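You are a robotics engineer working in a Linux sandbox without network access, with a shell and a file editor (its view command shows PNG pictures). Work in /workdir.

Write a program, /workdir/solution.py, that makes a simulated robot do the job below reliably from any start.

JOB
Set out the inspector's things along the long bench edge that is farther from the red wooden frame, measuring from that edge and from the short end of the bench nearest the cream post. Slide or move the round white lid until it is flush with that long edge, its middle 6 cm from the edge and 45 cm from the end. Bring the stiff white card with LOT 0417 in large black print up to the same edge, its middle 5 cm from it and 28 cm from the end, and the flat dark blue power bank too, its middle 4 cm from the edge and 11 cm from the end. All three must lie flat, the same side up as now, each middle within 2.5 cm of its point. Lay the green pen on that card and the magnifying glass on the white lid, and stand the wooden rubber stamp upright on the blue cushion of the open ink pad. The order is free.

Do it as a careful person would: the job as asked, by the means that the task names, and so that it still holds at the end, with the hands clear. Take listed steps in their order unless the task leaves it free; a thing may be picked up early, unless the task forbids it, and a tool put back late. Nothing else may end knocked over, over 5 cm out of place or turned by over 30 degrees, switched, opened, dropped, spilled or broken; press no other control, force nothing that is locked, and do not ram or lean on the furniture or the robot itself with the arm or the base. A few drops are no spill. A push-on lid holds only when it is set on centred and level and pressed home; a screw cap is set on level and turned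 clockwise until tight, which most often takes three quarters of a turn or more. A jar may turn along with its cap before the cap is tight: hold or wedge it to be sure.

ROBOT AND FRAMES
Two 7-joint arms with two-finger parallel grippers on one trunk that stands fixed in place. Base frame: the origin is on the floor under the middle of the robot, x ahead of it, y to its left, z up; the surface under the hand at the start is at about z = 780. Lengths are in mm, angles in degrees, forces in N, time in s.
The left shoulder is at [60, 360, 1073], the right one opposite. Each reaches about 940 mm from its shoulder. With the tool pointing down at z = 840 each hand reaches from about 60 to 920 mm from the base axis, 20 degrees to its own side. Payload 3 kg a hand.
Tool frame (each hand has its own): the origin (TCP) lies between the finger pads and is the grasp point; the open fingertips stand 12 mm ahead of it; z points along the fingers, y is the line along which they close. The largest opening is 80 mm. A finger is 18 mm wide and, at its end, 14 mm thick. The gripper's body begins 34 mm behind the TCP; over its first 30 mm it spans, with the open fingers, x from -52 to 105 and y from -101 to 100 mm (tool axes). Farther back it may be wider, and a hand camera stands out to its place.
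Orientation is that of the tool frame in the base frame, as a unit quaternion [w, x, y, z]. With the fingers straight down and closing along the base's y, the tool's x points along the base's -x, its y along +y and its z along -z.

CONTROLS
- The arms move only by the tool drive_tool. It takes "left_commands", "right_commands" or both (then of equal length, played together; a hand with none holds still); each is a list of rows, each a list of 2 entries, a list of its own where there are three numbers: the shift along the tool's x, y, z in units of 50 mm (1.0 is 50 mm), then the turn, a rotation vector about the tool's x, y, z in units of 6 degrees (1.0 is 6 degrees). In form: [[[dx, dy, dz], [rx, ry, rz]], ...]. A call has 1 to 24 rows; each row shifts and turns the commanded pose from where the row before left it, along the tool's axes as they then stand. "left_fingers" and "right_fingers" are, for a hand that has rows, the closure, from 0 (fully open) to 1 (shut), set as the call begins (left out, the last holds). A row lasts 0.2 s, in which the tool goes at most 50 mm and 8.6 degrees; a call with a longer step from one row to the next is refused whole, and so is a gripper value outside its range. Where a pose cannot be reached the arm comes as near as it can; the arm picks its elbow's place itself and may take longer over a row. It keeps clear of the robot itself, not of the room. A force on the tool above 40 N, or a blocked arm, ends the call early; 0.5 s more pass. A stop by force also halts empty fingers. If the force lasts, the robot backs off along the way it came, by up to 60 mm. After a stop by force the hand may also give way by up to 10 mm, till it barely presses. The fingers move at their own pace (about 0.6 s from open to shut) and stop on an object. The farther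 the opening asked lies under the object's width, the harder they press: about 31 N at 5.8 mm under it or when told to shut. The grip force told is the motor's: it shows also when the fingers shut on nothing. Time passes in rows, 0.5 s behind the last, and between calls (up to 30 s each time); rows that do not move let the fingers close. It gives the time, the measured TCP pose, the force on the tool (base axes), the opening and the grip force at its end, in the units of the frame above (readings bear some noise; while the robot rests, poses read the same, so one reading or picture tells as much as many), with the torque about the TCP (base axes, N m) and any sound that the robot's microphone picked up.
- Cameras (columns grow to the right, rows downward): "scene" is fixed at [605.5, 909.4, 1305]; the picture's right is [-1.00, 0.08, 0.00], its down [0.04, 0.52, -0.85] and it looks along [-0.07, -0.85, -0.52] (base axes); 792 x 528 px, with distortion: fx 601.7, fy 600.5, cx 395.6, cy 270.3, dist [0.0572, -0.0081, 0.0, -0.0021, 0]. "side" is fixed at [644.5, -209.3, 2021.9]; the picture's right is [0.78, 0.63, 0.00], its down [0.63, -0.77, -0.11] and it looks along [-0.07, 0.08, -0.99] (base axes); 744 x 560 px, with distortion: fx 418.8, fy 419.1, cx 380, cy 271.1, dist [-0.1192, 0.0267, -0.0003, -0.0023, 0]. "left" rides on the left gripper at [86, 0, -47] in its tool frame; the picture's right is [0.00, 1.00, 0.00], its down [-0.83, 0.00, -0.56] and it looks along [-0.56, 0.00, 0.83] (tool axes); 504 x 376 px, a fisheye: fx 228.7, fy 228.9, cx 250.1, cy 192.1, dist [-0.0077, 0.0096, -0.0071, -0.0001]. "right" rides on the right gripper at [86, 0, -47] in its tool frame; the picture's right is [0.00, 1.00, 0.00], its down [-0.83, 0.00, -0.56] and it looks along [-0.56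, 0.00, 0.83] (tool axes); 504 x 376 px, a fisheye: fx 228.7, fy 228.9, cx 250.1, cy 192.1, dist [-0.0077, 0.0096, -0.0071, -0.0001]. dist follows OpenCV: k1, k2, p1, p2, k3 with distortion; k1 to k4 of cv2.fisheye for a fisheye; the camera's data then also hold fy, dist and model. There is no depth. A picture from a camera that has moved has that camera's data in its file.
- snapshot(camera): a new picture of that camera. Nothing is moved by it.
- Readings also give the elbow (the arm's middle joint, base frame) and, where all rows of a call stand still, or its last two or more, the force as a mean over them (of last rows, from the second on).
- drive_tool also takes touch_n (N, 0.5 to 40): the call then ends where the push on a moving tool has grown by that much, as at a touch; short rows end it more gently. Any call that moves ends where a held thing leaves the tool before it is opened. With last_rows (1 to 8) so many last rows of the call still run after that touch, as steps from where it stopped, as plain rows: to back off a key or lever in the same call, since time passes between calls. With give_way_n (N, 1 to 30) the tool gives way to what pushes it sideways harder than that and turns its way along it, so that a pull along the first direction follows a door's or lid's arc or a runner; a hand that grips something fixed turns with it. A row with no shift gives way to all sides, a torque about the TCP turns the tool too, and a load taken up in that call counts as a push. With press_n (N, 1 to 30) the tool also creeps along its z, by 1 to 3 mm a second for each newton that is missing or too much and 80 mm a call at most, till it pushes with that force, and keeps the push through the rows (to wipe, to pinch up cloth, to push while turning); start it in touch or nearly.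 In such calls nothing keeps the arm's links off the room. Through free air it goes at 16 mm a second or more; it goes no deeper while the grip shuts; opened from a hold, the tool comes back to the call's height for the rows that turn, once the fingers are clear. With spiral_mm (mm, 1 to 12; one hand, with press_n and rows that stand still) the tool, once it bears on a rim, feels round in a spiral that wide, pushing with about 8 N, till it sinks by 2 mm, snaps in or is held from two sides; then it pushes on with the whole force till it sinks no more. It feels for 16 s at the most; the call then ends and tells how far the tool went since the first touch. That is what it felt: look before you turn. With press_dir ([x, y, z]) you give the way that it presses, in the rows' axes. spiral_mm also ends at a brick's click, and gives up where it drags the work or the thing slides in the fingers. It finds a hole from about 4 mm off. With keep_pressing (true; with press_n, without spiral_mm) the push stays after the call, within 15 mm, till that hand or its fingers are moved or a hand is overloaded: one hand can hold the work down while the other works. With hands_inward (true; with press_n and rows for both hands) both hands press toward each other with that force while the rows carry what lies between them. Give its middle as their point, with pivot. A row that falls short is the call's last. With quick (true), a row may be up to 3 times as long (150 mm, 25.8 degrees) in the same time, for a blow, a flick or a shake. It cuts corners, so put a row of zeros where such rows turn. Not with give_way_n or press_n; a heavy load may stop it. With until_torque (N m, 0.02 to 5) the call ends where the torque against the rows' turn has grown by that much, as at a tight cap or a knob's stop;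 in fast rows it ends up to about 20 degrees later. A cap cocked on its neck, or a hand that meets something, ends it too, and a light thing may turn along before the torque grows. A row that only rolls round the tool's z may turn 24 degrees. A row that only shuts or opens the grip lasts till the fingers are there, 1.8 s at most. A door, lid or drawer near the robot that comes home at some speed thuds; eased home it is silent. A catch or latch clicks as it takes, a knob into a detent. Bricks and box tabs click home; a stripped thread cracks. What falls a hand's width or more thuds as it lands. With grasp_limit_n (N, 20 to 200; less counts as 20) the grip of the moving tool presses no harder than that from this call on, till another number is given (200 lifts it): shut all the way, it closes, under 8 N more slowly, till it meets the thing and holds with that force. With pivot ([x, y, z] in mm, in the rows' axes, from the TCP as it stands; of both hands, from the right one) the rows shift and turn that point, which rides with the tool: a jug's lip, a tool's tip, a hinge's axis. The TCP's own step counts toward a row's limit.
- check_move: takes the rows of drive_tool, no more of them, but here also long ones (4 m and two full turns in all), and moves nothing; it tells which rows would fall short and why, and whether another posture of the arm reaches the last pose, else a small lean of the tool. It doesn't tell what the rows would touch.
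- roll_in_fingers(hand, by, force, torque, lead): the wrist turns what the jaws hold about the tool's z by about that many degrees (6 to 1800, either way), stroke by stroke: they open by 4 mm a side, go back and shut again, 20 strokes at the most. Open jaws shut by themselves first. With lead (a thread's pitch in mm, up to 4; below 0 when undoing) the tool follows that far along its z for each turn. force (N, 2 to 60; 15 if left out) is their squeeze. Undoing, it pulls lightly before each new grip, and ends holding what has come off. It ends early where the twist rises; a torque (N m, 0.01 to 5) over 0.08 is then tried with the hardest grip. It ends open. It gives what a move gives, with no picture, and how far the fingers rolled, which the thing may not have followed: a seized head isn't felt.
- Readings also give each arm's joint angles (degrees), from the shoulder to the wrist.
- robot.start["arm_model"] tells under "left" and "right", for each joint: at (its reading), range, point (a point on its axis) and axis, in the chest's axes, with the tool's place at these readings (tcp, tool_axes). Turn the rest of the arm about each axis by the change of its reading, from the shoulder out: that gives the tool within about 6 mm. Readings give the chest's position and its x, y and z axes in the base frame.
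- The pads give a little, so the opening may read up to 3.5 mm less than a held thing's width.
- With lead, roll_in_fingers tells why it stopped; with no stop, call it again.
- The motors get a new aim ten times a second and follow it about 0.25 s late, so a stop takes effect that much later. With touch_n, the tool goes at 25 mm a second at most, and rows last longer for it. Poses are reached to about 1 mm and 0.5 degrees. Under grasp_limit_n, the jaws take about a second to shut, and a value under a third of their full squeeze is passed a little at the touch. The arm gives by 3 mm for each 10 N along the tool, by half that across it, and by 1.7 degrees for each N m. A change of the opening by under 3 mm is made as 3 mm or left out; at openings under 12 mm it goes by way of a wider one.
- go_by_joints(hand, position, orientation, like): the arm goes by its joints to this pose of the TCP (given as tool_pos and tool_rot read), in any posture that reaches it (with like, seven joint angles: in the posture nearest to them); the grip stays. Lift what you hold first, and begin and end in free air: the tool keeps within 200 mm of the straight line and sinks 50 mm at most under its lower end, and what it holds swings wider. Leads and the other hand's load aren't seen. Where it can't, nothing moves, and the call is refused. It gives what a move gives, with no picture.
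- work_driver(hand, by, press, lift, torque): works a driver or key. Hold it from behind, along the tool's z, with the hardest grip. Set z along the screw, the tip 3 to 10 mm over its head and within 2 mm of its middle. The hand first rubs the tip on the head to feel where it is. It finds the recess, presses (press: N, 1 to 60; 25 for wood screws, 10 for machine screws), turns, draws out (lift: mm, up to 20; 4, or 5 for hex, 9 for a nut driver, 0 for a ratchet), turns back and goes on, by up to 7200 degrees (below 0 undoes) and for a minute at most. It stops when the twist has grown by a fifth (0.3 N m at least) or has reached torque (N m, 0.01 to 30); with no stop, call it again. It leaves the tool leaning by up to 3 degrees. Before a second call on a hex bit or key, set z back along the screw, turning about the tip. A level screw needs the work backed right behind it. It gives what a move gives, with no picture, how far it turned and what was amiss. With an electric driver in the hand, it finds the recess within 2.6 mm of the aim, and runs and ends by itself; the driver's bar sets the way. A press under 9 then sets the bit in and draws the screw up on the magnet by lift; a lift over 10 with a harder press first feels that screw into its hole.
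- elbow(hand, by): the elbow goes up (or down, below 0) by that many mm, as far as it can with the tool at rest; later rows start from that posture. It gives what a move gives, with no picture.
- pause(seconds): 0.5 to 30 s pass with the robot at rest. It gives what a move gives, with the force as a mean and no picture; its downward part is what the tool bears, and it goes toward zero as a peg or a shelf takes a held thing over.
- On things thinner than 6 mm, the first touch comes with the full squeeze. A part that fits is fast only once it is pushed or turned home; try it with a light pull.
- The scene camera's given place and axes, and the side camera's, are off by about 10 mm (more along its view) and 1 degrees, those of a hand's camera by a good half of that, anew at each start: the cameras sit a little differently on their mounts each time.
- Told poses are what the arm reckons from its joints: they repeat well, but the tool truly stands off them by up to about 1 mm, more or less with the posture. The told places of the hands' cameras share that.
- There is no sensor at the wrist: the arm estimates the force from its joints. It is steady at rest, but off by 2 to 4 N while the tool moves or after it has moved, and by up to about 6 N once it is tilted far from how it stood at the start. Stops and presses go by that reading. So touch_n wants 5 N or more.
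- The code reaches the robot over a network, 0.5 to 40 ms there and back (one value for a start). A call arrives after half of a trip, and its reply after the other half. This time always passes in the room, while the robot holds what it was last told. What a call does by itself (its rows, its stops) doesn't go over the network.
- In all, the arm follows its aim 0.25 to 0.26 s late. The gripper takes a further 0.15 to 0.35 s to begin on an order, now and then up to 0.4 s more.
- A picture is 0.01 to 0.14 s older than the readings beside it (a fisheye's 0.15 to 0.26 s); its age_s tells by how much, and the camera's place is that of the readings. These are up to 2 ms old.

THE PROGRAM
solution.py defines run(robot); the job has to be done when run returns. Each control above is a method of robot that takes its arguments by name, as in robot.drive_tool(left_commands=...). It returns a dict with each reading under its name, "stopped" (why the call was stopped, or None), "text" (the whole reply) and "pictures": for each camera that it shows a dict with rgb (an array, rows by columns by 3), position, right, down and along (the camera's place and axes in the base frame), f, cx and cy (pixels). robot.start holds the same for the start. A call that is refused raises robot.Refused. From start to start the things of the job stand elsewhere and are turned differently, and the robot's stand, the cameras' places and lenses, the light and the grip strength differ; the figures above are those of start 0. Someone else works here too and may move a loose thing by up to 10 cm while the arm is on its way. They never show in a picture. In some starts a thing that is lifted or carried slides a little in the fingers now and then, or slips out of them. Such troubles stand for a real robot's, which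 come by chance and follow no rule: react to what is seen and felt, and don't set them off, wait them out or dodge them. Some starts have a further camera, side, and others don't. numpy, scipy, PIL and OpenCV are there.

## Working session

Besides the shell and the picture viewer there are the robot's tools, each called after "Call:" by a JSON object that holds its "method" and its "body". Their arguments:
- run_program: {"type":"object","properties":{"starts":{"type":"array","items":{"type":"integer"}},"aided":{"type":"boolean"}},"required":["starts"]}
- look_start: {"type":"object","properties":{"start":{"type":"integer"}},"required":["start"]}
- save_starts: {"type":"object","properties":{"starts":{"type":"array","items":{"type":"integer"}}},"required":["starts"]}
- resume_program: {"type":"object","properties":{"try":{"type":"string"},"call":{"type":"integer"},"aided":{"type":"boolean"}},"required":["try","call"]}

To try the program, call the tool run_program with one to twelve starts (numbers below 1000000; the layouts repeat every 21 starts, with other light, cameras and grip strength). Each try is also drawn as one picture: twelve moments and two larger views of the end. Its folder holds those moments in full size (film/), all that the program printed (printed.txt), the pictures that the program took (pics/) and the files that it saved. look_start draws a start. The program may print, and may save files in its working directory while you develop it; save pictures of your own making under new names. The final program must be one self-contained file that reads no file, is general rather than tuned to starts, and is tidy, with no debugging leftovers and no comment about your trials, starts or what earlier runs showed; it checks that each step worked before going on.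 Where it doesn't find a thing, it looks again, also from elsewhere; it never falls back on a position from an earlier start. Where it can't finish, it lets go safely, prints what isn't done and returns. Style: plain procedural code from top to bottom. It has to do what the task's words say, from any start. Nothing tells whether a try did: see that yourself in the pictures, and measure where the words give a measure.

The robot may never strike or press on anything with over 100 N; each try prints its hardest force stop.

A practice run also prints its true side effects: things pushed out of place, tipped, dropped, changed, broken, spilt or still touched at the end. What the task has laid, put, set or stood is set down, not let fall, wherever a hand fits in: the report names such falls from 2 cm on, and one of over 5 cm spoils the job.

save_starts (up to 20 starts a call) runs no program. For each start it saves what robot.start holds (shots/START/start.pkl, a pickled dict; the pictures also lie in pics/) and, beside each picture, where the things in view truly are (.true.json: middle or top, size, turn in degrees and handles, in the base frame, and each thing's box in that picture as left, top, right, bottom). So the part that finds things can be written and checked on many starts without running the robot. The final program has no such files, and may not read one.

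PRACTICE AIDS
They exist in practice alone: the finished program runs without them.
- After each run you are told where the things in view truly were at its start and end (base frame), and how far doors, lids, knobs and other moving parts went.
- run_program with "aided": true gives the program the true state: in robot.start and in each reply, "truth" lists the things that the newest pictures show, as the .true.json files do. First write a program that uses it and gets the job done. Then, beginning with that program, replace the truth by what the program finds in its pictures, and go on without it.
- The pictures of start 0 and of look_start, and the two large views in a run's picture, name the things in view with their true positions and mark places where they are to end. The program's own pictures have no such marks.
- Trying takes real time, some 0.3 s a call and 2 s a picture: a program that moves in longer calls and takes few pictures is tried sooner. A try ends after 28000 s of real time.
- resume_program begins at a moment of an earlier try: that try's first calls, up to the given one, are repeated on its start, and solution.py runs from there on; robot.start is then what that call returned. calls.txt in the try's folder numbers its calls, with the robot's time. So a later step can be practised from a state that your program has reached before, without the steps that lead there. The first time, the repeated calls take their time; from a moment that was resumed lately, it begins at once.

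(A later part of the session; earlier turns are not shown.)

```bash
cd /workdir && cat parts/4_plan.py parts/5_move.py
```

```text
# ---------------------------------------------------------------- room and reach

def tool_rotation(poses):
    return Rotation.from_euler("ZY", poses[..., 3:] + [0, 180], degrees=True)


def wrist_roll(hand, poses):
    """How far the arm's last joint is from the middle of its range."""
    azimuth = np.degrees(np.arctan2(poses[..., 1] - SHOULDER[1] * SIDES[hand], poses[..., 0] - SHOULDER[0]))
    return poses[..., 3] - azimuth + 45 * SIDES[hand]


def unwound(hand, poses):
    """The same poses, with the whole turns of yaw that the wrist can follow."""
    poses, roll = np.array(poses, float), wrist_roll(hand, np.asarray(poses))
    poses[..., 3] += wrapped(roll) - roll
    return poses


def as_discs(centres, radii):
    return np.dstack([centres, np.broadcast_to(radii, centres.shape[:2])])


def hand_discs(poses, gap):
    """The hand at each pose as level discs: x, y, the height of the underside, and the radius."""
    parts = np.array(BODY + [(0, side * (gap / 2 + y), z, radius) for side in (1, -1) for y, z, radius in FINGER])
    centres = poses[:, None, :3] + parts[:, :3] @ tool_rotation(poses).as_matrix().transpose(0, 2, 1)
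    centres[..., 2] -= parts[:, 3] * np.abs(np.sin(np.radians(poses[:, 4:])))
    return as_discs(centres, parts[:, 3])


def thing_discs(name, poses):
    """A thing at each pose as level discs."""
    parts = []
    for x, y, half_x, half_y, radius, _ in SOLIDS[name]:
        xs, ys = (np.linspace(-half, half, 1 + int(np.ceil(half / 8))) for half in (half_x - radius, half_y - radius))
        parts += [(x + a, y + b, radius) for a in xs for b in ys]
    parts = np.array(parts)
    shifts = turned(parts[:, :2], poses[:, 3:4])
    return as_discs(poses[:, None, :3] + np.pad(shifts, ((0, 0), (0, 0), (0, 1))), parts[:, 2])


def gap_to(name, pose, discs):
    """How far discs are from a thing. Heights are known better, so room above it counts more."""
    xy = in_frame(discs[..., :2], pose)
    return np.min([np.maximum(box_distance(xy, *box[:5]) - discs[..., 3], 3 * (discs[..., 2] - pose[2] - box[5]))
                   for box in SOLIDS[name]], 0)


def clearance(discs, ignore):
    """For each set of discs, the least distance to the clutter and to the things not ignored."""
    cells = np.moveaxis(to_bench(discs[..., :2]) + 300, -1, 0) / CELL
    gaps = [ndimage.map_coordinates(state["clutter"], cells, order=1, mode="nearest") - discs[..., 3]]
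    gaps += [gap_to(name, pose, discs) for name, pose in state["things"].items() if name not in ignore]
    return np.min(gaps, (0, 2))


def arm_margin(hand, poses, gap, ignore):
    """For each pose, the least of the hand's clearance and of the reach, roll and bend to spare."""
    axis = tool_rotation(poses).apply([0, 0, 1])
    tcp = poses[:, :3] - SHOULDER * [1, SIDES[hand], 1]
    flange = tcp - 207 * axis
    along = (flange * axis).sum(1)
    stretch = np.hypot(along, np.linalg.norm(flange - along[:, None] * axis, axis=1) - 88)
    span = np.linalg.norm(tcp[:, :2], axis=1)
    outward = np.degrees(np.arcsin((axis * tcp)[:, :2].sum(1) / span))
    discs = hand_discs(poses, gap)
    return np.min([clearance(discs, ignore), discs[:, :len(BODY), 2].min(1) - TABLE,
                   (710 - stretch) / 2, (150 - np.abs(wrist_roll(hand, poses))) / 2,
                   AMPLE + 3 * (np.maximum(span - 380, 0) / 15 - outward)], 0)


def toll(margins, wanted=AMPLE):
    """The cost of a way along which there are these margins."""
    lack = np.maximum(wanted - margins, 0)
    return lack.max() + 0.1 * lack.sum()


def posture_cost(hand, poses):
    """Prefer an upright hand, an easy wrist, to go on as the hand now stands, and not to repeat a setback."""
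    change = np.abs(poses[:, 3:] - hand_pose(hand)[3:]).sum(1)
    setbacks = sum((np.abs(poses - pose) < (40, 40, 40, 25, 10)).all(1)
                   for other_hand, pose in state["setbacks"] if other_hand == hand)
    return (0.15 * np.abs(poses[:, 4]) + 0.008 * np.abs(wrist_roll(hand, poses) - 45 * SIDES[hand])
            + (np.minimum(0.05 * change, 1.5) if hand == state["working"] else 2) + 4 * setbacks)


def best_route(start, end, margins_at):
    """The best way between two poses of a hand: straight, or by a lane along the bench's edge."""
    routes = [[start, end]]
    for lane in LANES:
        a, b = (np.r_[from_bench([lane, to_bench(pose[:2])[1]]), pose[2:]] for pose in (start, end))
        routes += [[start, a, *turn, b, end] for turn in ([], [np.r_[a[:3], b[3:]]], [np.r_[b[:3], a[3:]]])]
    options = []
    for route in routes:
        margins = margins_at(stepped(route, 15))
        options.append((toll(margins) + 0.03 * len(margins), margins.min(), route))
    return min(options, key=lambda option: option[0])


# ---------------------------------------------------------------- planning a step

def cost_of(plan):
    return plan["cost"]


def goal_spots(name):
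    """Poses in which a thing would be set out, each followed by a cost."""
    if name in GOALS:
        yaws = (state["skew"] + 90, state["skew"] - 90) if name in GRIPS else (state["things"][name][3],)
        return np.array([(*from_bench(np.add(GOALS[name], (0, shift))), TABLE, yaw, 0.5 * abs(shift))
                         for shift in (0, -5, 5, -10, 10) for yaw in yaws])
    base = state["things"][BASES[name]]
    spots = []
    for along, across, turn, flip in product(*RESTS[name], (0, 180)):
        yaw = base[3] + turn + flip
        cost = 0.3 * np.hypot(along - RESTS[name][0][0], across) + (0 if name == "magnifier" else 0.2 * abs(turn))
        spots.append((*(base[:2] + turned((along, across), yaw)), base[2] + SOLIDS[BASES[name]][0][5], yaw, cost))
    spots = np.array(spots)
    discs = thing_discs(name, spots)
    spots[:, 4] += 0.15 * np.maximum(discs[..., 3] - to_bench(discs[..., :2])[..., 0], 0).max(1)
    return spots


def aside_spots(name, keep_clear):
    """Free poses for a thing that has to wait, clear of some discs; the nearer its goal, the better."""
    pose = state["things"][name]
    goal = GOALS.get(name) or GOALS.get(BASES[name]) or to_bench(pose[:2])
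    spots = np.array([(*from_bench((u, v)), TABLE, pose[3] + turn, 0.03 * np.hypot(u - goal[0], v - goal[1]))
                      for u in range(40, 260, 20) for v in range(80, 1000, 20)
                      for turn in ((0, 45, -45, 90, -90) if name in BASES else (0,))])
    discs = thing_discs(name, spots)
    free = (clearance(discs, {name}) > 8) & ((to_bench(discs[..., :2]).min(2) - discs[..., 3]).min(1) > 0)
    for other in GOALS:
        if other != name and other in state["things"] and not is_done(other):
            free &= gap_to(other, goal_spots(other)[0], discs).min(1) > 12
    spots = spots[free][np.argsort(spots[free, 4])]
    return np.array([spot for spot in spots[:600] if gap_to(name, spot, keep_clear).min(initial=99) > 8])


def grip_options(name, spots, ignore, onto):
    """Plans, as yet without a way, for the better ways to take a thing and to put it on one of the spots."""
    pose = state["things"][name]
    spot_room = clearance(thing_discs(name, spots), ignore | {name, onto})
    for hand, (rank, (gap, width, tips, *ways)) in product(SIDES, enumerate(GRIPS[name])):
        along, across, turn, tilt, index = np.array(list(product(*ways, TILTS, range(len(spots))))).T
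        height = tips + 12 * np.cos(np.radians(tilt)) + 9 * np.abs(np.sin(np.radians(tilt)))
        picks, places = (
            unwound(hand, np.column_stack([at[..., :2] + turned(np.c_[along, across], at[..., 3]),
                                           at[..., 2] + height, at[..., 3] + turn, tilt]))
            for at in (pose, spots[index]))
        margins = np.min([arm_margin(hand, picks, gap, ignore | {name, support(name, pose[:2])[0]}),
                          arm_margin(hand, places, gap, ignore | {name, onto}), spot_room[index]], 0)
        costs = (2 * np.maximum(AMPLE - margins, 0) + spots[index, 4] + 0.15 * np.abs(along - along[0])
                 + posture_cost(hand, picks) + 0.015 * np.abs(places[:, 3] - picks[:, 3]) + 6 * rank)
        ranked = costs.argsort()
        for i in {*ranked[:3], *(ranked[tilt[ranked] == lean][0] for lean in TILTS)}:
            yield {"cost": costs[i], "margin": margins[i], "name": name, "hand": hand, "start": picks[i],
                   "end": places[i], "spot": spots[index[i], :4], "gap": gap, "width": width}


def plan_carry(name, spots, ignore, onto):
    """Choose the hand, the grip, the spot and the way to lift a thing and set it down."""
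    pose, plans = state["things"][name], []
    for option in sorted(grip_options(name, spots, ignore, onto), key=cost_of):
        if len(plans) > 30 or any(plan["cost"] < option["cost"] for plan in plans):
            break

        def margins_at(poses):
            held = carried(pose, option["start"], poses)
            return np.min([arm_margin(option["hand"], poses, option["width"], ignore | {name}),
                           clearance(thing_discs(name, held), ignore | {name}),
                           to_bench(held[:, :2]).min(1) / 3 + 5], 0)

        for lift in LIFTS:
            z = option["start"][2] - pose[2] + TABLE + lift
            cost, margin, route = best_route(raised(option["start"], z), raised(option["end"], z), margins_at)
            plans.append({**option, "cost": option["cost"] + cost + 0.2 * (lift - LIFTS[0]),
                          "margin": min(option["margin"], margin), "route": route})
    plan = min(plans, key=cost_of)
    plan["swept"] = np.vstack([*hand_discs(np.array([plan["start"], plan["end"]]), plan["gap"]),
                               *thing_discs(name, plan["spot"][None])])
    return plan


def carried(pose, pick, poses):
    """Where a thing that was gripped at pick is, for each pose of the hand."""
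    turn = poses[:, 3] - pick[3]
    return np.column_stack([poses[:, :2] + turned(pose[:2] - pick[:2], turn),
                            poses[:, 2] + pose[2] - pick[2], pose[3] + turn])


def slide_path(name, spots, ignore):
    """The best way along the top to one of the spots: its margin, its first leg and its poses."""
    pose = state["things"][name]
    allowance = np.clip(ENOUGH + 2 - clearance(thing_discs(name, pose[None]), ignore)[0], 0, 10)
    options = []
    for spot in spots[:25]:
        end, leg = np.r_[spot[:2], pose[2:]], spot[:2] - pose[:2]
        vias = [leg]
        if np.linalg.norm(leg) > 30:
            vias += [leg / 2 + side * turned(leg, 90) / np.linalg.norm(leg) for side in (-90, -50, -25, 25, 50, 90)]
            vias += [corner for corner in (leg * (1, 0), leg * (0, 1)) if np.linalg.norm(corner) > 8]
        for via in vias:
            if via is leg or to_bench(pose[:2] + via).min() > 35:
                path = stepped([pose, pose + np.r_[via, 0, 0], end], 8)
                margins = clearance(thing_discs(name, path), ignore) + allowance
                length = np.linalg.norm(via) + np.linalg.norm(leg - via)
                options.append((toll(margins, 9) + spot[4] + 0.04 * length, margins.min(), via, path))
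    return min(options, key=lambda option: option[0])[1:]


def plan_slide(name, spots, ignore):
    """Plan one stroke with the shut fingers on top of a thing, which follows them only in part."""
    pose, ignore = state["things"][name], ignore | {name}
    path_margin, leg, path = slide_path(name, spots, ignore)
    distance = np.linalg.norm(leg) + 1e-6
    reaches = np.arange(60)
    room = reaches[footprint_distance(name, pose, pose[:2] + reaches[:, None] * leg / distance) < -14].max()
    options = []
    for hand, share, yaw in product(SIDES, (1, 0.5, 0), range(0, 360, 30)):
        behind = share * min(0.35 * distance, room, 28)
        travel = min(distance / FOLLOW + 1, (behind + room) / 0.55)
        poses = unwound(hand, [(*(pose[:2] + (t - behind) * leg / distance), pose[2] + SOLIDS[name][0][5] + 12, yaw, 0)
                               for t in np.linspace(0, travel, 5)])
        poses[:, 3] = poses[0, 3]
        margin = arm_margin(hand, poses, 0, ignore).min()
        options.append({
            "cost": 2 * max(AMPLE - margin, 0) + 4 * (1 - share) + posture_cost(hand, poses)[0],
            "margin": min(margin, path_margin), "name": name, "hand": hand, "start": poses[0], "end": poses[-1],
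            "spot": pose + np.r_[0.55 * travel * leg / distance, 0, 0], "gap": 0,
            "left to go": np.linalg.norm(path[-1] - pose)})
    plan = min(options, key=cost_of)
    plan["swept"] = np.vstack([*hand_discs(stepped([plan["start"], plan["end"]], 20), 0), *thing_discs(name, path)])
    return plan


def plan_move(name, spots, ignore=frozenset(), onto=None):
    return plan_carry(name, spots, ignore, onto) if name in GRIPS else plan_slide(name, spots, ignore)


def plan_righting(pose):
    """Plan to take the fallen stamp by its knob where it lies, and to lean the hand over till it stands."""
    gap, width = GRIPS[FALLEN][0][:2]
    swing = np.array([0, 0, 10, 20, 30, 45, 60, 75, 85, 85])
    heights = 15 * np.cos(np.radians(swing)) + 59 * np.sin(np.radians(swing)) + np.r_[3, [12] * 8, 0]
    room = min(clearance(thing_discs(FALLEN, pose[None]), {FALLEN})[0], to_bench(pose[:2])[0] - 40,
               clearance(thing_discs("stamp", pose[None] + [0, 0, 0, 90]), {FALLEN})[0])
    options = []
    for hand in SIDES:
        arc = unwound(hand, [(*pose[:2], pose[2] + z, pose[3], 42 - lean) for z, lean in zip(heights, swing)])
        margins = np.minimum(arm_margin(hand, arc, gap, {FALLEN}), room)
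        options.append({
            "cost": toll(margins) + posture_cost(hand, arc)[0], "margin": margins.min(), "name": FALLEN, "hand": hand,
            "start": arc[0], "route": list(arc[1:-1]), "end": arc[-1], "spot": pose, "gap": gap, "width": width})
    return min(options, key=cost_of)


def plan_for_fallen():
    """Plan to stand the fallen stamp up or, where that is awkward, to lay it somewhere better first."""
    pose = state["things"][FALLEN]
    plan = plan_righting(pose)
    if plan["margin"] >= ENOUGH:
        return plan
    spots = [np.r_[from_bench((u, v)), TABLE, yaw]
             for u, v, yaw in product((90, 150), range(620, 1000, 60), range(0, 360, 20))]
    spots = np.array([(*spot, 2 * plan_righting(spot)["cost"] + 0.02 * np.linalg.norm(spot[:2] - pose[:2]))
                      for spot in spots])
    return plan_move(FALLEN, spots[spots[:, 4].argsort()[:30]])


def making_room(name, waiting):
    """Plans that would help a thing to its goal: to move what is in its way, or to bring it nearer."""
    pose, spots = state["things"][name], goal_spots(name)
    loose = [other for other in waiting if other != name]
    swept = plan_move(name, spots, set(loose), BASES.get(name))["swept"]
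    for other in loose:
        if gap_to(other, state["things"][other], swept).min() < ENOUGH:
            aside = aside_spots(other, swept)
            if len(aside):
                yield plan_move(other, aside[:120])
    if name in GRIPS:
        aside = aside_spots(name, np.zeros((0, 4)))
        far = np.linalg.norm(pose[:2] - spots[0, :2])
        nearer = [spot for spot in aside if np.linalg.norm(spot[:2] - spots[0, :2]) < far - 100]
        if nearer:
            yield plan_move(name, np.array(nearer[::len(nearer) // 120 + 1]))


def wants_truing(name):
    """Whether a thing that is slid could still be brought nearer its point, with nothing on it yet."""
    things = state["things"]
    if name in GRIPS or any(support(other, pose[:2])[0] == name for other, pose in things.items()):
        return False
    return np.linalg.norm(to_bench(things[name][:2]) - GOALS[name]) > 4


def next_plan():
    """The next step of the job, or None if there is none to be taken."""
    waiting = [name for name in ORDER if name in state["things"] and state["tries"][name] < MOST_TRIES
               and (not is_done(name) or wants_truing(name))]
    plans = []
    for name in filter(is_ready, waiting):
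        plan = plan_move(name, goal_spots(name), onto=BASES.get(name))
        if is_done(name) and (plan["left to go"] < 4 or plan["margin"] < ENOUGH):
            continue
        if plan["margin"] >= ENOUGH:
            return plan
        plans.append(plan)
    for plan in plans:
        for other_plan in making_room(plan["name"], [name for name in waiting if not is_done(name)]):
            if other_plan["margin"] >= ENOUGH:
                return other_plan
    if FALLEN in state["things"] and state["tries"][FALLEN] < MOST_TRIES:
        plans.append(plan_for_fallen())
    return max((plan for plan in plans if plan["margin"] > BRUSHING), key=lambda plan: plan["margin"], default=None)


# ---------------------------------------------------------------- moving

def reading(hand, key):
    return state["readings"][f"{hand}_{key}"]


def hand_rotation(hand):
    return Rotation.from_quat(np.roll(reading(hand, "tool_rot"), -1))


def hand_pose(hand):
    axes = hand_rotation(hand).as_matrix()
    angles = np.degrees([np.arctan2(-axes[0, 1], axes[1, 1]), np.arcsin(axes[2, 0])])
    return unwound(hand, np.r_[reading(hand, "tool_pos"), angles])


def drive(robot, hand, waypoints, stride=40, rest=0, **options):
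    """Take a hand through poses in straight lines, and rest for some rows. False if it was stopped."""
    start = hand_pose(hand)
    position, rotation, rows = start[:3], hand_rotation(hand), []
    for pose in stepped([start, *waypoints], stride):
        turn = rotation.inv() * tool_rotation(pose)
        rows.append([(rotation.inv().apply(pose[:3] - position) / 50).tolist(),
                     (turn.as_rotvec(degrees=True) / 6).tolist()])
        position, rotation = pose[:3], tool_rotation(pose)
    rows += [STILL] * rest
    for first in range(0, len(rows), 24):
        state["readings"] = robot.drive_tool(**{f"{hand}_commands": rows[first:first + 24]}, **options)
        if state["readings"]["stopped"]:
            return False
    return True


def is_at(hand, pose, mm, degrees):
    off = hand_pose(hand) - pose
    return np.linalg.norm(off[:3]) < mm and np.linalg.norm(off[3:]) < degrees


def set_fingers(robot, hand, gap):
    state["readings"] = robot.drive_tool(**{f"{hand}_commands": [STILL] * 3, f"{hand}_fingers": 1 - gap / 80})


def rise(robot, hand):
    """Lift an empty hand straight up, clear of the things."""
    if hand_pose(hand)[2] < HOVER - 10:
        drive(robot, hand, [raised(hand_pose(hand), HOVER)], 20, rest=2)


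def travel(robot, hand, pose, **options):
    """Take an empty hand to a pose above the things, with the other hand out of the way."""
    if state["working"] not in (hand, None):
        park(robot, state["working"])
    state["working"] = hand
    for _ in range(2):
        rise(robot, hand)
        route = best_route(hand_pose(hand), pose, lambda poses: arm_margin(hand, poses, 80, set()))[2]
        drive(robot, hand, route[1:], rest=2, **options)
        if is_at(hand, pose, 6, 3):
            return True
    return False


def park(robot, hand):
    travel(robot, hand, PARKED[hand])
    state["working"] = None


def feel_down(robot, hand, pose, beyond):
    """Lower a hand ever more slowly to a pose, and up to beyond it. Gives the height of a touch, or None."""
    for above, stride, touch in ((24, 20, 9), (7, 2.5, 9), (-beyond, 1.2, 5)):
        target = raised(pose, pose[2] + above)
        if hand_pose(hand)[2] > target[2] and not drive(robot, hand, [target], stride, touch_n=touch):
            return hand_pose(hand)[2]
    return None


def snapshot(robot, hand):
    picture = robot.snapshot(camera=hand)["pictures"][hand]
    return prepare({"hand": hand, "picture": picture, "tcp": hand_pose(hand)[:3],
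                    "tool": hand_rotation(hand).as_matrix(), "gap": reading(hand, "finger_gap")})


def look(robot, hand):
    state["seen"] = observe(snapshot(robot, hand))


def go_to_station(robot, hand, u, v, height, yaw):
    pose = unwound(hand, [*from_bench((u, v)), TABLE + height, yaw + state["skew"], 0])
    travel(robot, hand, pose, **{f"{hand}_fingers": 0})


# ---------------------------------------------------------------- the steps of the job

def survey(robot):
    """Find the bench, calibrate the cameras, and chart the things and the clutter."""
    for back in (0, 80, 160):
        views = []
        for hand, side in SIDES.items():
            drive(robot, hand, [raised(hand_pose(hand), 1080), np.array([380 - back, 330 * side, 1080, 0, 0])], rest=2)
            views.append(snapshot(robot, hand))
        if find_bench(views):
            break
    else:
        return False
    drive(robot, "left", [PARKED["left"]])
    for station in STATIONS:
        go_to_station(robot, *station)
        views.append(snapshot(robot, station[0]))
    for _ in range(2):
        sightings = agreed_sightings([prepare(view) for view in views])
        calibrate(sightings)
        find_bench([prepare(view) for view in views])
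    for view, name, pose in sightings:
        if doubt(view, pose) < state["doubts"].get(name, np.inf):
            state["things"][name], state["doubts"][name] = fit(view, name, pose)[0], doubt(view, pose)
    map_clutter(views)
    return True


def look_for(robot, name):
    """Look for a thing from around where it last was, then from all along the bench."""
    stations = list(STATIONS)
    if name in state["last known"]:
        v = to_bench(state["last known"][name][:2])[1]
        hand = "left" if v < 560 else "right"
        stations = [(hand, 110, v, 230, 0), (hand, 150, v, 190, 50 * SIDES[hand])] + sorted(
            stations, key=lambda station: abs(station[2] - v))
    stations += [("left" if v < 560 else "right", 100, v, 170, 0) for v in range(100, 1100, 150)]
    for station in stations:
        go_to_station(robot, *station)
        look(robot, station[0])
        if is_found(name):
            return True
    return False


def caution(plan):
    """Where room is short, the hand goes slowly and stops at a touch."""
    return {"touch_n": 9} if plan["margin"] < ENOUGH else {}


def expect(name, pose):
    state["things"][name], state["doubts"][name] = np.array(pose), np.inf


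def still_there(robot, hand, name):
    """Take a last look at a thing from close by. False if it has gone."""
    view, known = snapshot(robot, hand), state["things"][name]
    pose, overlap = fit(view, name, known)
    if overlap < FAIR_FIT or np.linalg.norm(pose[:2] - known[:2]) > 10:
        miss(view, name)
    return name in state["things"]


def slide(robot, plan):
    """Press the shut fingers lightly on a thing and draw it along. False if they didn't meet it."""
    hand, start = plan["hand"], plan["start"]
    touch = feel_down(robot, hand, start, 4)
    if touch is None or touch > start[2] + 4:
        return False
    expect(plan["name"], plan["spot"])
    return drive(robot, hand, [raised(start, touch - 3), raised(plan["end"], touch - 3)], 2.5)


def carry(robot, plan):
    """Grip a thing, carry it low, and set it down. False if the grip failed or the way was barred."""
    name, hand, pick, route = plan["name"], plan["hand"], plan["start"], plan["route"]
    pose, base = state["things"][name], support(name, plan["spot"][:2])[0]

    def holding():
        return abs(reading(hand, "finger_gap") - plan["width"]) < 6

    def where_held():
        return carried(pose, pick, hand_pose(hand)[None])[0]

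    feel_down(robot, hand, pick, 0)
    if hand_pose(hand)[2] > pick[2] + 3:
        return False
    set_fingers(robot, hand, 0)
    barred = not holding()
    if holding():
        low = raised(plan["end"], min(route[-1][2], plan["end"][2] + 24))
        moved = (drive(robot, hand, route[:1], 8) and drive(robot, hand, route[1:], 18, **caution(plan))
                 and drive(robot, hand, [low], 20, rest=1, touch_n=9))
        expect(name, where_held())
        barred = holding() and not (moved and is_at(hand, low, 8, 4))
        if holding() and not barred and (base is None or still_there(robot, hand, base)):
            feel_down(robot, hand, plan["end"], plan["spot"][2] - TABLE + 5)
        elif holding():
            passed = stepped([pick, *route], 18)
            passed = passed[:np.linalg.norm(passed - hand_pose(hand), axis=1).argmin() + 1]
            drive(robot, hand, [raised(at, max(at[2], route[0][2])) for at in passed[::-1]], 20)
            feel_down(robot, hand, pick, 5)
        expect(name, raised(where_held(), support(name, where_held()[:2])[1]))
    set_fingers(robot, hand, plan["gap"])
    return not barred


def take_step(robot, plan):
    """Carry out a plan if its thing has just been seen from above; else go there first. Then look."""
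    name, hand, above = plan["name"], plan["hand"], raised(plan["start"], HOVER)
    checked = name in state["seen"] and is_at(hand, above, 30 if name in GRIPS else 120, 35)
    smooth = travel(robot, hand, above, **{f"{hand}_fingers": 1 - plan["gap"] / 80}, **caution(plan))
    state["tries"][name] += 1
    if checked and smooth:
        top = state["things"][name][2] + max(box[5] for box in SOLIDS[name])
        smooth = drive(robot, hand, [raised(above, top + 32)], 20, touch_n=9)
        if smooth and still_there(robot, hand, name):
            smooth = (carry if name in GRIPS else slide)(robot, plan)
        where = state["things"].get(name, above)[:2]
        travel(robot, hand, np.r_[where, HOVER, hand_pose(hand)[3:]])
    look(robot, hand)
    if not smooth or not (checked or name in state["seen"]):
        state["setbacks"].append((hand, plan["start"]))


def set_out(robot):
    """Take steps until a look over the whole row shows nothing more to do."""
    given_up, inspected = set(), False
    while True:
        missing = [name for name in THINGS if not is_found(name) and name not in given_up]
        plan = None if missing else next_plan()
        if missing:
            if not look_for(robot, missing[0]) or state["searches"] > MOST_TRIES:
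                given_up.add(missing[0])
            state["searches"] += 1
        elif plan:
            take_step(robot, plan)
            inspected = False
        elif inspected:
            return
        else:
            for v in (580, 420, 200):
                go_to_station(robot, "left", 100, v, 190, 0)
                look(robot, "left")
            inspected = True


def withdraw(robot):
    """Set down whatever the working hand still holds, and take the hand away."""
    hand = state["working"]
    if hand is not None:
        gap = reading(hand, "finger_gap")
        if gap > 5 and reading(hand, "grip_force") > 10:
            drive(robot, hand, [raised(hand_pose(hand), TABLE + 12)], 3, touch_n=5)
            set_fingers(robot, hand, min(gap + 25, 80))
        park(robot, hand)


def run(robot):
    state.clear()
    state.update({
        "readings": robot.start, "working": None, "tries": dict.fromkeys(LOOKS, 0), "searches": 0,
        "setbacks": [], "missed": [],
        "mount": {hand: np.zeros(6) for hand in SIDES}, "corner": np.array([0.0, 2000]), "skew": 0.0,
        "things": {}, "doubts": {}, "last known": {}, "seen": {}, "templates": {}, "clutter": np.full((2, 2), 999.0),
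    })
    try:
        if survey(robot):
            set_out(robot)
    except robot.Refused as refusal:
        print("The robot refused a move:", refusal)
    withdraw(robot)
    undone = [name for name in ORDER if not is_done(name)]
    print("Not done: " + ", ".join(undone) if undone else "All six things are set out.")
```

```bash
cd /workdir && cat parts/1_head.py; cat parts/3_track.py
```

```text
"""Set out the inspector's things along the bench edge.

The robot stands at the long edge away from the red frame, with the cream post's end of the
bench to its left. The hand cameras survey the bench and are calibrated against each other's
views. Then one step at a time is planned, checked from close by, carried out and checked again.

Lengths are in mm and angles in degrees. A thing's pose is [x, y, z of its underside, yaw];
a hand's pose is [x, y, z of the TCP, yaw, tilt], with the fingers down at a tilt of zero.
Bench coordinates are the distances from the long edge and from the short end.
"""
from itertools import product

import cv2
import numpy as np
from scipy import ndimage
from scipy.optimize import least_squares
from scipy.spatial.transform import Rotation

TABLE = 780.0
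SIDES = {"left": 1, "right": -1}
GOALS = {"lid": (60, 450), "card": (50, 280), "power bank": (40, 110)}
BASES = {"stamp": "ink pad", "magnifier": "lid", "pen": "card"}
ORDER = ("lid", "power bank", "card", "pen", "magnifier", "stamp")
THINGS = ("ink pad", *ORDER)
FALLEN = "fallen stamp"  # the stamp on its side counts as a thing of its own, with its origin in the knob
TWINS = {"stamp": FALLEN, FALLEN: "stamp"}
LOOSE = {*BASES, FALLEN}

# How a thing looks: for each colour, level slices through it as rounded rectangles
# (x, y, z, half length, half width, corner radius, wall thickness or 0 if solid).
LOOKS = {
    "ink pad": {
        "blue": [(0, 0, 14, 50, 31, 1, 0)],
        "plain": [(0, 36, 2, 54, 71, 4, 0), (0, 0, 15, 54, 35, 4, 0), (0, 72, 9, 54, 35, 4, 0)],
    },
    "lid": {"white": [(0, 0, 9, 58, 58, 58, 0)]},
    "card": {"white": [(0, 0, 0.8, 63.5, 38, 0, 0)]},
    "power bank": {
        "plain": [(0, 0, 3, 70, 34, 10, 0), (0, 0, 13, 70, 34, 10, 0)],
        "navy": [(0, 0, 14, 68, 32, 9, 0)],
    },
    "stamp": {
        "wood": [(0, 0, z, 31, 13, 2, 0) for z in (5, 11, 17)]
        + [(0, 0, z, r, r, r, 0) for z, r in
           ((24, 8), (31, 7.5), (38, 9), (45, 12), (52, 14.5), (59, 15.5), (66, 13.5), (72, 8))],
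    },
    FALLEN: {
        "pale": [(-48, 0, z, 8.5, 31, 2, 0) for z in (2, 9, 15, 21, 28)]
        + [(x, 0, 15 + rise * r, share * r, share * r, share * r, 0)
           for x, r in ((0, 15.5), (-9, 13.5), (-18, 10), (-27, 7.5), (-36, 8))
           for rise, share in ((-0.7, 0.7), (0, 1), (0.7, 0.7))],
    },
    "magnifier": {
        "dark": [(52.5, 0, z, 42, 42, 42, 5) for z in (4, 9, 14)]
        + [(-66, 0, 9, 31, 12, 12, 0), (-35, 0, 9, 20, 10, 10, 0), (-10, 0, 9, 25, 8, 4, 0)],
    },
    "pen": {"lime": [(-21.5, 0, 5, 41.5, 5.5, 3, 0)], "dark": [(37, 0, 5, 17, 5.5, 2, 0)]},
}

# The room a thing takes up, as rounded boxes (x, y, half length, half width, corner radius, height).
SOLIDS = {
    "ink pad": [(0, 0, 55, 36, 4, 14), (0, 72, 55, 36, 4, 14)],
    "lid": [(0, 0, 58, 58, 58, 9.5)],
    "card": [(0, 0, 63.5, 38, 0, 0.8)],
    "power bank": [(0, 0, 70, 34, 8, 15)],
    "stamp": [(0, 0, 31, 15, 2, 20), (0, 0, 16, 16, 16, 78)],
    FALLEN: [(-49, 0, 10, 31, 2, 30), (-12, 0, 28, 15.5, 15, 31)],
    "magnifier": [(52.5, 0, 42, 42, 42, 16), (-42, 0, 55, 12, 10, 18)],
    "pen": [(0, 0, 71, 6, 5, 11)],
}

SYMMETRY = {**dict.fromkeys(LOOKS, 360), "lid": 10, "card": 180, "power bank": 180, "stamp": 180}

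# Ways to grip the things that are lifted, the best first: the opening, the width there,
# the fingertips' height, places along the thing, places across it, and turns of the hand.
GRIPS = {
    "power bank": [(80, 68, 3, (0, -15, 15, -30, 30), (0,), (0, 180))],
    "stamp": [(56, 31, 45, (0,), (0,), range(0, 360, 15))],
    FALLEN: [(56, 31, 3, (0,), (0,), (0, 180)), (76, 62, 17, (-48,), (0,), (0, 180)),
             (32, 18, 3, (-25,), (0,), (0, 180)), (34, 19, 17, (-49,), (22, -22), (90, 270))],
    "magnifier": [(opening, 16, 2, (-8, -18, -30), (0,), (0, 180)) for opening in (44, 30)],
    "pen": [(opening, 10.5, 2, (0, -15, 15, -30, 30, -45), (0,), (0, 180)) for opening in (36, 20)],
}
# Ways to lie on a base, the best first: shifts along the thing, shifts across it, and turns.
RESTS = {
    "stamp": ((0, -6, 6), (0, -4, 4), (0, -5, 5)),
    "magnifier": ((-8, 0, -16), (0, -8, 8), range(0, 180, 15)),
    "pen": ((0, -10, 10), (0, -10, 10), (0, -10, 10, -20, 20)),
}

# The hand as discs: the body (x, y, z, radius in the tool frame), and a finger from its inner face.
BODY = [(0, y, -34, 33) for y in (-70, -35, 0, 35, 70)] + [
    (-22, 0, -34, 31), (50, 0, -34, 22), (84, 0, -34, 22), (0, 0, -130, 52), (0, 0, -200, 52)]
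FINGER = [(7, 12, 10), (14, -10, 15)]
SHOULDER = np.array([60, 360, 1073])
TILTS = (0, -8, -14, -20, 12, 24)
LANES = (200, 150, 105, 65, 35)
LIFTS = (30, 38, 50, 105)
HOVER = TABLE + 125
PARKED = {"left": np.array([330.0, 580, 1050, 0, 0]), "right": np.array([330.0, -580, 1050, 0, 0])}
# Where the bench is looked at from: the hand, its bench coordinates, its height and its yaw.
STATIONS = [
    ("right", 150, 520, 220, 75), ("right", 110, 620, 260, 0), ("right", 150, 620, 200, -70),
    ("right", 110, 900, 260, 0), ("right", 150, 900, 200, 75),
    ("left", 150, 190, 200, -75), ("left", 110, 280, 260, 0), ("left", 150, 440, 220, 75),
]
AMPLE, ENOUGH, BRUSHING = 15, 4, -20  # margins of room and reach

FOLLOW = 0.8  # the most that a dragged thing follows of the fingers' way
MOST_TRIES = 24
STILL = [[0, 0, 0], [0, 0, 0]]

STRIP = (360, 1150)  # the part of the bench that is searched, from the edge and from the end
CELL = 3.0
# The overlap that a fit needs where a thing is expected, and where it is not.
FAIR_FIT = 0.5
SURE_FIT = {"ink pad": 0.8, "lid": 0.78, "card": 0.76, "power bank": 0.62, "stamp": 0.62, FALLEN: 0.66,
            "magnifier": 0.58, "pen": 0.68}

state = {}


# ---------------------------------------------------------------- geometry

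def turned(xy, degrees):
    """Points turned about the origin."""
    xy = np.asarray(xy, float)
    c, s = np.cos(np.radians(degrees)), np.sin(np.radians(degrees))
    return np.stack([c * xy[..., 0] - s * xy[..., 1], s * xy[..., 0] + c * xy[..., 1]], -1)


def wrapped(degrees, period=360):
    return (degrees + period / 2) % period - period / 2


def in_frame(xy, pose):
    """Base points in the frame of a thing."""
    return turned(xy - pose[:2], -pose[3])


def from_bench(uv):
    return state["corner"] + turned(np.asarray(uv, float) * [1, -1], state["skew"])


def to_bench(xy):
    return turned(xy - state["corner"], -state["skew"]) * [1, -1]


def box_distance(xy, x, y, half_x, half_y, radius):
    """Signed distance from points to a rounded rectangle."""
    a = np.abs(xy[..., 0] - x) - (half_x - radius)
    b = np.abs(xy[..., 1] - y) - (half_y - radius)
    return np.hypot(np.maximum(a, 0), np.maximum(b, 0)) + np.minimum(np.maximum(a, b), 0) - radius


def footprint_distance(name, pose, xy):
    return np.min([box_distance(in_frame(xy, pose), *box[:5]) for box in SOLIDS[name]], 0)


def stepped(waypoints, stride):
    """Poses along straight legs, at most a stride and a small turn apart."""
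    poses = []
    for a, b in zip(waypoints, waypoints[1:]):
        steps = max(np.linalg.norm(b[:3] - a[:3]) / stride, np.linalg.norm(b[3:] - a[3:]) / 6.5, 1)
        poses.extend(np.linspace(a, b, int(np.ceil(steps)) + 1)[1:])
    return np.array(poses)


def raised(pose, z):
    return np.r_[pose[:2], z, pose[3:]]


def grid(xs, ys):
    return np.stack(np.meshgrid(xs, ys, indexing="ij"), -1).astype(float)


def ramp(value, zero, one):
    return np.clip((value - zero) / (one - zero), 0, 1)


# ---------------------------------------------------------------- keeping track of the things

def support(name, xy):
    """The flat thing that a loose thing rests on with its middle at xy, if any, and its height."""
    if name in LOOSE:
        for other, pose in state["things"].items():
            if other not in LOOSE and footprint_distance(other, pose, xy) < 0:
                return other, pose[2] + SOLIDS[other][0][5]
    return None, TABLE


def settled(view, name, pose, overlap):
    """A fit, made again at the height of what the thing turns out to rest on."""
    z = support(name, pose[:2])[1]
    return (pose, overlap) if abs(z - pose[2]) < 2 else fit(view, name, raised(pose, z))


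def miss(view, name):
    """Forget a thing that doesn't show. If it was missed like this before, it is merely hidden."""
    sight = np.r_[state["things"][name][:2], view["origin"]]
    if not any((np.abs(sight - other) < (8, 8, 40, 40, 40)).all() for other in state["missed"]):
        state["missed"].append(sight)
        state["last known"][name] = state["things"].pop(name)


def observe(view):
    """Update the things' poses from a view. A thing that isn't where it should be is forgotten."""
    things, seen = state["things"], {}
    for name in LOOKS:
        twin = TWINS.get(name)
        if twin in things and not in_view(view, twin, things[twin]):
            continue
        known = things.get(name, state["last known"].get(name))
        if known is not None and not in_view(view, name, known):
            if name in things:
                continue
            known = None
        pose, overlap = (None, 0.0) if known is None else settled(view, name, *fit(view, name, known))
        found = overlap > FAIR_FIT and np.linalg.norm(pose[:2] - known[:2]) < 15
        if overlap < SURE_FIT[name] + 0.05:
            elsewhere, better = detect(view, name)
            if better > FAIR_FIT:
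                elsewhere, better = settled(view, name, elsewhere, better)
            if better > overlap + 0.1 * found:
                found = found and better <= SURE_FIT[name]
                pose, overlap = (pose, overlap) if found else (elsewhere, better)
        taken = pose is not None and name not in LOOSE and any(
            footprint_distance(other, things[other], pose[:2]) < 0 for other in things.keys() - LOOSE - {name})
        if (found or (overlap > SURE_FIT[name] and not taken)) and overlap > seen.get(twin, 0):
            things.pop(twin, None)
            error = doubt(view, pose)
            if (name not in things or error < 1.2 * state["doubts"][name]
                    or np.linalg.norm(pose[:2] - known[:2]) > 4 + 6 * error):
                things[name], state["doubts"][name] = pose, error
            seen[name] = overlap
        elif name in things and np.linalg.norm(view["origin"] - known[:3]) < 330:
            miss(view, name)
    return seen


def is_found(name):
    return name in state["things"] or TWINS.get(name) in state["things"]


def is_done(name):
    things = state["things"]
    if name not in things:
        return False
    if name in GOALS:
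        return bool((np.abs(to_bench(things[name][:2]) - GOALS[name]) < (9, 17)).all())
    base = BASES[name]
    if not is_ready(name):
        return False
    shift, turn = in_frame(things[name][:2], things[base]), things[name][3] - things[base][3]
    if name == "stamp":
        corners = shift + turned(grid((-31, 31), (-15, 15)), turn)
        return bool((np.abs(corners) < (48, 29)).all())
    return bool(footprint_distance(base, things[base], things[name][:2]) < (-30 if name == "magnifier" else -18))


def is_ready(name):
    """Whether the thing is found, and the base that it goes on is in its place."""
    base = BASES.get(name)
    return name in state["things"] and (base is None or (is_done(base) if base in GOALS else base in state["things"]))
```

```bash
cd /workdir && head -50 runs/025_start95/dev.txt; ls runs/025_start95 runs/025_start95/pics | head -70; cat dev.py
```

```text
    1 t2 l n6  [ 380.   329.9 1079.5] F [ 1.8 -0.8 -0.9] gap 80.0 q7 3.2  
      CLUTTER green-slip bag [673. -53. 892.   0.] -> [ 404. -276.  963.    0.]
    3 t5 r n14  [ 379.8 -329.8 1075.9] F [ -1.2   2.  -12.3] gap 80.0 q7 8.2  
      CLUTTER green-slip bag [ 404. -276.  963.    0.] -> [ 398. -281.  960.    0.]
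    5 t7 l n7  [ 328.3  580.  1050.4] F [ 1.6 -1.8  0.7] gap 80.0 q7 -25.9  
      TRUE ink pad [490. -42. 794. -94.   0.] -> [495. -35. 794. -97.   0.]
      CLUTTER green-slip bag [ 398. -281.  960.    0.] -> [441. -29. 902.   0.]
    6 t10 r n14 {'right_fingers': 0} [ 505.   -15.4 1009.6] F [-5.1 -0.8 -5.6] gap 80.0 q7 -36.7  
      CLUTTER green-slip bag [441. -29. 902.   0.] -> [441. -24. 899.   0.]
    7 t12 r n3 {'right_fingers': 0} [ 504.5  -17.2 1000.6] F [-3.9  0.5 -3.2] gap 80.0 q7 -37.0  
      TRUE ink pad [496. -35. 794. -97.   0.] -> [547. -33. 794. -71.   0.]
      CLUTTER green-slip bag [441. -24. 899.   0.] -> [473. -62. 920.   0.]
    9 t15 r n14 {'right_fingers': 0} [ 465.7 -117.7 1037. ] F [ -2.4   0.9 -13.2] gap 80.0 q7 30.9  
      TRUE ink pad [547. -33. 794. -71.   0.] -> [550. -34. 794. -70.   0.]
      CLUTTER green-slip bag [473. -62. 920.   0.] -> [532. -75. 902.   0.]
    11 t18 r n13 {'right_fingers': 0} [ 505.9 -115.5  985.9] F [-2.6  2.2  4.8] gap 80.0 q7 97.2  
    12 t19 r n3 {'right_fingers': 0} [ 505.3 -117.3  981.1] F [-1.6  0.4  7.5] gap 80.0 q7 99.1  
      TRUE magnifier [ 466. -241.  789.  -92.    0.] -> [ 431. -345.  789.  -99.    0.]
      CLUTTER green-slip bag [532. -75. 902.   0.] -> [ 483. -350.  918.    0.]
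    14 t23 r n13 {'right_fingers': 0} [ 465.  -397.  1034.2] F [ -2.7  -0.8 -10.9] gap 80.0 q7 3.3  
      CLUTTER green-slip bag [ 483. -350.  918.    0.] -> [ 468. -343.  896.    0.]
    16 t26 r n14 {'right_fingers': 0} [ 505.8 -395.9  985.3] F [-1.1 -0.4  4.9] gap 79.8 q7 -74.2  
      CLUTTER green-slip bag [ 468. -343.  896.    0.] -> [ 351. -523.  928.    0.]
    18 t31 r n20  [ 329.3 -580.  1043.8] F [ -0.5   0.  -13.2] gap 80.0 q7 -18.3  
      CLUTTER green-slip bag [ 351. -523.  928.    0.] -> [ 349. -531.  935.    0.]
    19 t32 r n3  [ 330.3 -580.7 1049.7] F [ -2.9   0.6 -12.5] gap 80.0 q7 -18.8  
    20 t35 l n14 {'left_fingers': 0} [505.4 312.5 980.8] F [ 0.6 -1.3 -1.7] gap 80.0 q7 -66.0  
    22 t38 l n14 {'left_fingers': 0} [ 465.1  223.6 1039.6] F [-0.5 -1.  -0.9] gap 80.0 q7 17.5  
    24 t42 l n14 {'left_fingers': 0} [ 504.9   62.5 1000. ] F [ 1.8  0.6 -0.2] gap 80.0 q7 109.5  
PLAN lid left m7.6 c3.7 from [214.2 410.1] [21.5 -0.   0. ] to [108.7 409.7] [21.5 -0.   0. ] spot [142.2 409.8] 0  0.1s
      CLUTTER green-slip bag [ 349. -531.  935.    0.] -> [ 346. -530.  933.    0.]
    26 t73 l n14 {'left_fingers': 1.0} [564.1  91.7 904.3] F [ 1.  -0.8  0.1] gap 0.0 q7 34.2  
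  look#0 ink pad [197.9 533. ] z0 y291 e[-1.8  2. ]; lid [199.1 409.7] z0 y0 e[-1.   1.3]
PLAN lid left m9.1 c2.2 from [212.5 410.4] [21.5  0.   0. ] to [115.8 405.5] [21.5  0.   0. ] spot [145.9 407. ] 0  0.1s
    28 t75 l n3 {'left_fingers': 1.0} [561.9  90.7 905.6] F [ 1.1 -0.3 -1.1] gap 0.0 q7 34.2  
    29 t79 l n5 {'touch_n': 9} [562.2  90.7 821.8] F [ 0.8  0.6 -1.6] gap 0.0 q7 37.2  
  close#1 lid True score 0.89 shift 1.4 true 1.6
    31 t81 l n6 {'touch_n': 9} [562.4  91.  808.3] F [ 1.5  0.1 -1.3] gap 0.0 q7 38.0  
      CLUTTER green-slip bag [ 346. -530.  933.    0.] -> [ 346. -530.  928.    0.]
    32 t84 l n10 {'touch_n': 5} [562.3  91.  800.9] F [ 1.2 -0.7 -0.6] gap 0.0 q7 37.8 TOUCH 
      TRUE lid [550.  90. 785.  90.   0.] -> [509.  91. 785.  91.   0.]
    33 t89 l n24  [509.5  92.7 800.9] F [ 3.8 -0.1  3.5] gap 0.0 q7 41.0  
      TRUE lid [509.  91. 785.  91.   0.] -> [478.  91. 785.  91.   0.]
    34 t93 l n17  [467.1  94.1 801.1] F [4.8 0.5 5.9] gap 0.0 q7 43.7  
    35 t95 l n8  [465.3  93.1 902.2] F [-0.6 -1.8 -0.3] gap 0.0 q7 36.5  
    36 t96 l n3  [495.8  94.1 904.8] F [ 1.1 -0.1  0.4] gap 0.0 q7 34.9  
  look#2 lid [127.3 409.3] z0 y0 e[-0.7  0.5]
PLAN lid left m24.5 c0.3 from [150.9 395. ] [21.5  0.   0. ] to [ 65.9 446.4] [21.5  0.   0. ] spot [ 80.6 437.6] 0  0.1s
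    38 t98 l n3 {'left_fingers': 1.0} [501.3 105.8 904.7] F [1.1 0.2 0.4] gap 0.0 q7 33.6  
    39 t101 l n5 {'touch_n': 9} [500.2 106.  821.9] F [ 1.3 -0.3 -0.2] gap 0.0 q7 38.3  
runs/025_start95:
calls.txt
dev.pkl
dev.txt
film
film.png
pics
printed.txt
solution.py

runs/025_start95/pics:
000_left.json
000_left.png
000_right.json
000_right.png
000_scene.json
000_scene.png
000_side.json
000_side.png
002_left.json
002_left.png
005_right.json
005_right.png
010_right.json
010_right.png
012_right.json
012_right.png
016_right.json
016_right.png
018_right.json
018_right.png
021_right.json
021_right.png
026_left.json
026_left.png
029_left.json
029_left.png
031_left.json
031_left.png
034_left.json
034_left.png
038_left.json
038_left.png
047_left.json
047_left.png
051_left.json
051_left.png
060_left.json
060_left.png
064_left.json
064_left.png
071_left.json
071_left.png
075_left.json
075_left.png
082_left.json
082_left.png
084_left.json
084_left.png
088_left.json
088_left.png
098_left.json
098_left.png
101_left.json
101_left.png
109_left.json
109_left.png
112_left.json
112_left.png
115_left.json
# ---- dev only
import pickle, time as _time
np.set_printoptions(suppress=True, precision=1, linewidth=220)
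_TN={'lid':'lid','card':'inspection card','power bank':'power bank','stamp':'rubber stamp','magnifier':'magnifying glass','pen':'pen','ink pad':'ink pad'}
_log=open('dev.txt','w'); _T={}; _O={}; _VIEWS=[]
def _p(*a): print(*a,file=_log,flush=True)
class _Proxy:
    def __init__(s,r): s.r=r; s.start=r.start; s.Refused=r.Refused; s.n=0
    def __getattr__(s,k):
        def f(**a):
            s.n+=1; r=getattr(s.r,k)(**a)
            for j,t in enumerate(r.get('truth',[])):
                if t['name'] not in _TN.values() and 'centre' in t:
                    new=np.array([*t['centre'],t.get('yaw',0)]); olds=_O.setdefault(t['name'],[])
                    if not any(np.abs((new-o)/[1,1,1,4]).max()<2.5 for o in olds):
                        if len(olds)>=(3 if 'pin'==t['name'][-3:] else 1): _p('      CLUTTER',t['name'],olds[-1],'->',new)
                        olds.append(new)
                for n,tn in _TN.items():
                    if t['name']==tn and (('top' in t)==(n=='ink pad')):
                        c=t.get('centre',t.get('top')); new=np.array([*c,t['yaw'],t.get('tilt',0)])
                        if n in _T and np.abs(new-_T[n]).max()>1.5: _p('      TRUE',n,_T[n],'->',new)
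                        _T[n]=new
            if k=='drive_tool':
                h='left' if 'left_commands' in a else 'right'
                _p(f"    {s.n} t{r['time']:.0f} {h[0]} n{len(a[h+'_commands'])}",{x:y for x,y in a.items() if 'comm' not in x} or '',np.array(r[h+'_tool_pos']),'F',np.array(r[h+'_force']),'gap',r[h+'_finger_gap'],'q7',r[h+'_joint angles'][6],('TOUCH' if 'as was asked' in r['stopped'] else 'STOP '+r['stopped'][:110]) if r['stopped'] else '', r.get('sound') or '')
            return r
        return f
_observe,_next_plan,_run,_snapshot=observe,next_plan,run,snapshot
_agreed=agreed_sightings; _SURVEY=[]
def agreed_sightings(views):
    _SURVEY[:]=[{k:v[k] for k in('hand','picture','tcp','tool','gap')} for v in views]
    return _agreed(views)
def observe(view):
    before={n:p.copy() for n,p in state['things'].items()}
    _VIEWS.append(dict(view={k:view[k] for k in('hand','picture','tcp','tool','gap')},before=before,truth=dict(_T)))
    seen=_observe(view); out=[]
    for n in LOOKS:
        p=state['things'].get(n)
        if p is None:
            if n!=FALLEN and not is_found(n): out.append(n+' MISSING')
        elif n in seen and (n not in before or np.abs(p-before[n]).max()>0):
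            out.append(f"{n} {to_bench(p[:2])} z{p[2]-TABLE:.0f} y{p[3]:.0f}"+(f" s{seen[n]:.2f}" if n==FALLEN else '')+(f" e{p[:2]-_T[n][:2]}" if n in _T else ''))
    _p(f'  look#{len(_VIEWS)-1}','; '.join(out)); return seen
_still=still_there; _CLOSE=[]
def snapshot(robot,hand):
    state['lastview']=_snapshot(robot,hand); return state['lastview']
def still_there(robot,hand,name):
    before={n:p.copy() for n,p in state['things'].items()}; r=_still(robot,hand,name); v=state['lastview']
    _VIEWS.append(dict(view={k:v[k] for k in('hand','picture','tcp','tool','gap')},before=before,truth=dict(_T),close=name))
    p,sc=fit(v,name,before[name])
    _p(f'  close#{len(_VIEWS)-1} {name} {r} score {sc:.2f} shift {np.linalg.norm((p-before[name])[:2]):.1f} true {np.linalg.norm(_T[name][:2]-before[name][:2]) if name in _T else 0:.1f}')
    return r
def next_plan():
    t=_time.time(); p=_next_plan()
    if p: _p(f"PLAN {p['name']} {p['hand']} m{p['margin']:.1f} c{p['cost']:.1f} from",to_bench(p['start'][:2]),p['start'][2:]-[TABLE,0,0],'to',to_bench(p['end'][:2]),p['end'][2:]-[TABLE,0,0],'spot',to_bench(p['spot'][:2]),round(p['spot'][3]),('route',[to_bench(q[:2]).round().tolist() for q in p['route'][1:-1]],round(p['route'][0][2]-TABLE)) if 'route' in p else '',f'{_time.time()-t:.1f}s')
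    else: _p('PLAN none')
    return p
def run(robot):
    px=_Proxy(robot)
    try: _run(px)
    finally:
        pickle.dump(dict(views=_VIEWS,survey=_SURVEY,state={k:v for k,v in state.items() if k not in('templates','readings','lastview')}),open('dev.pkl','wb'))
    print('calls',px.n,'time',state['readings']['time'],'tries',list(state['tries'].values()),'searches',state['searches'])
```

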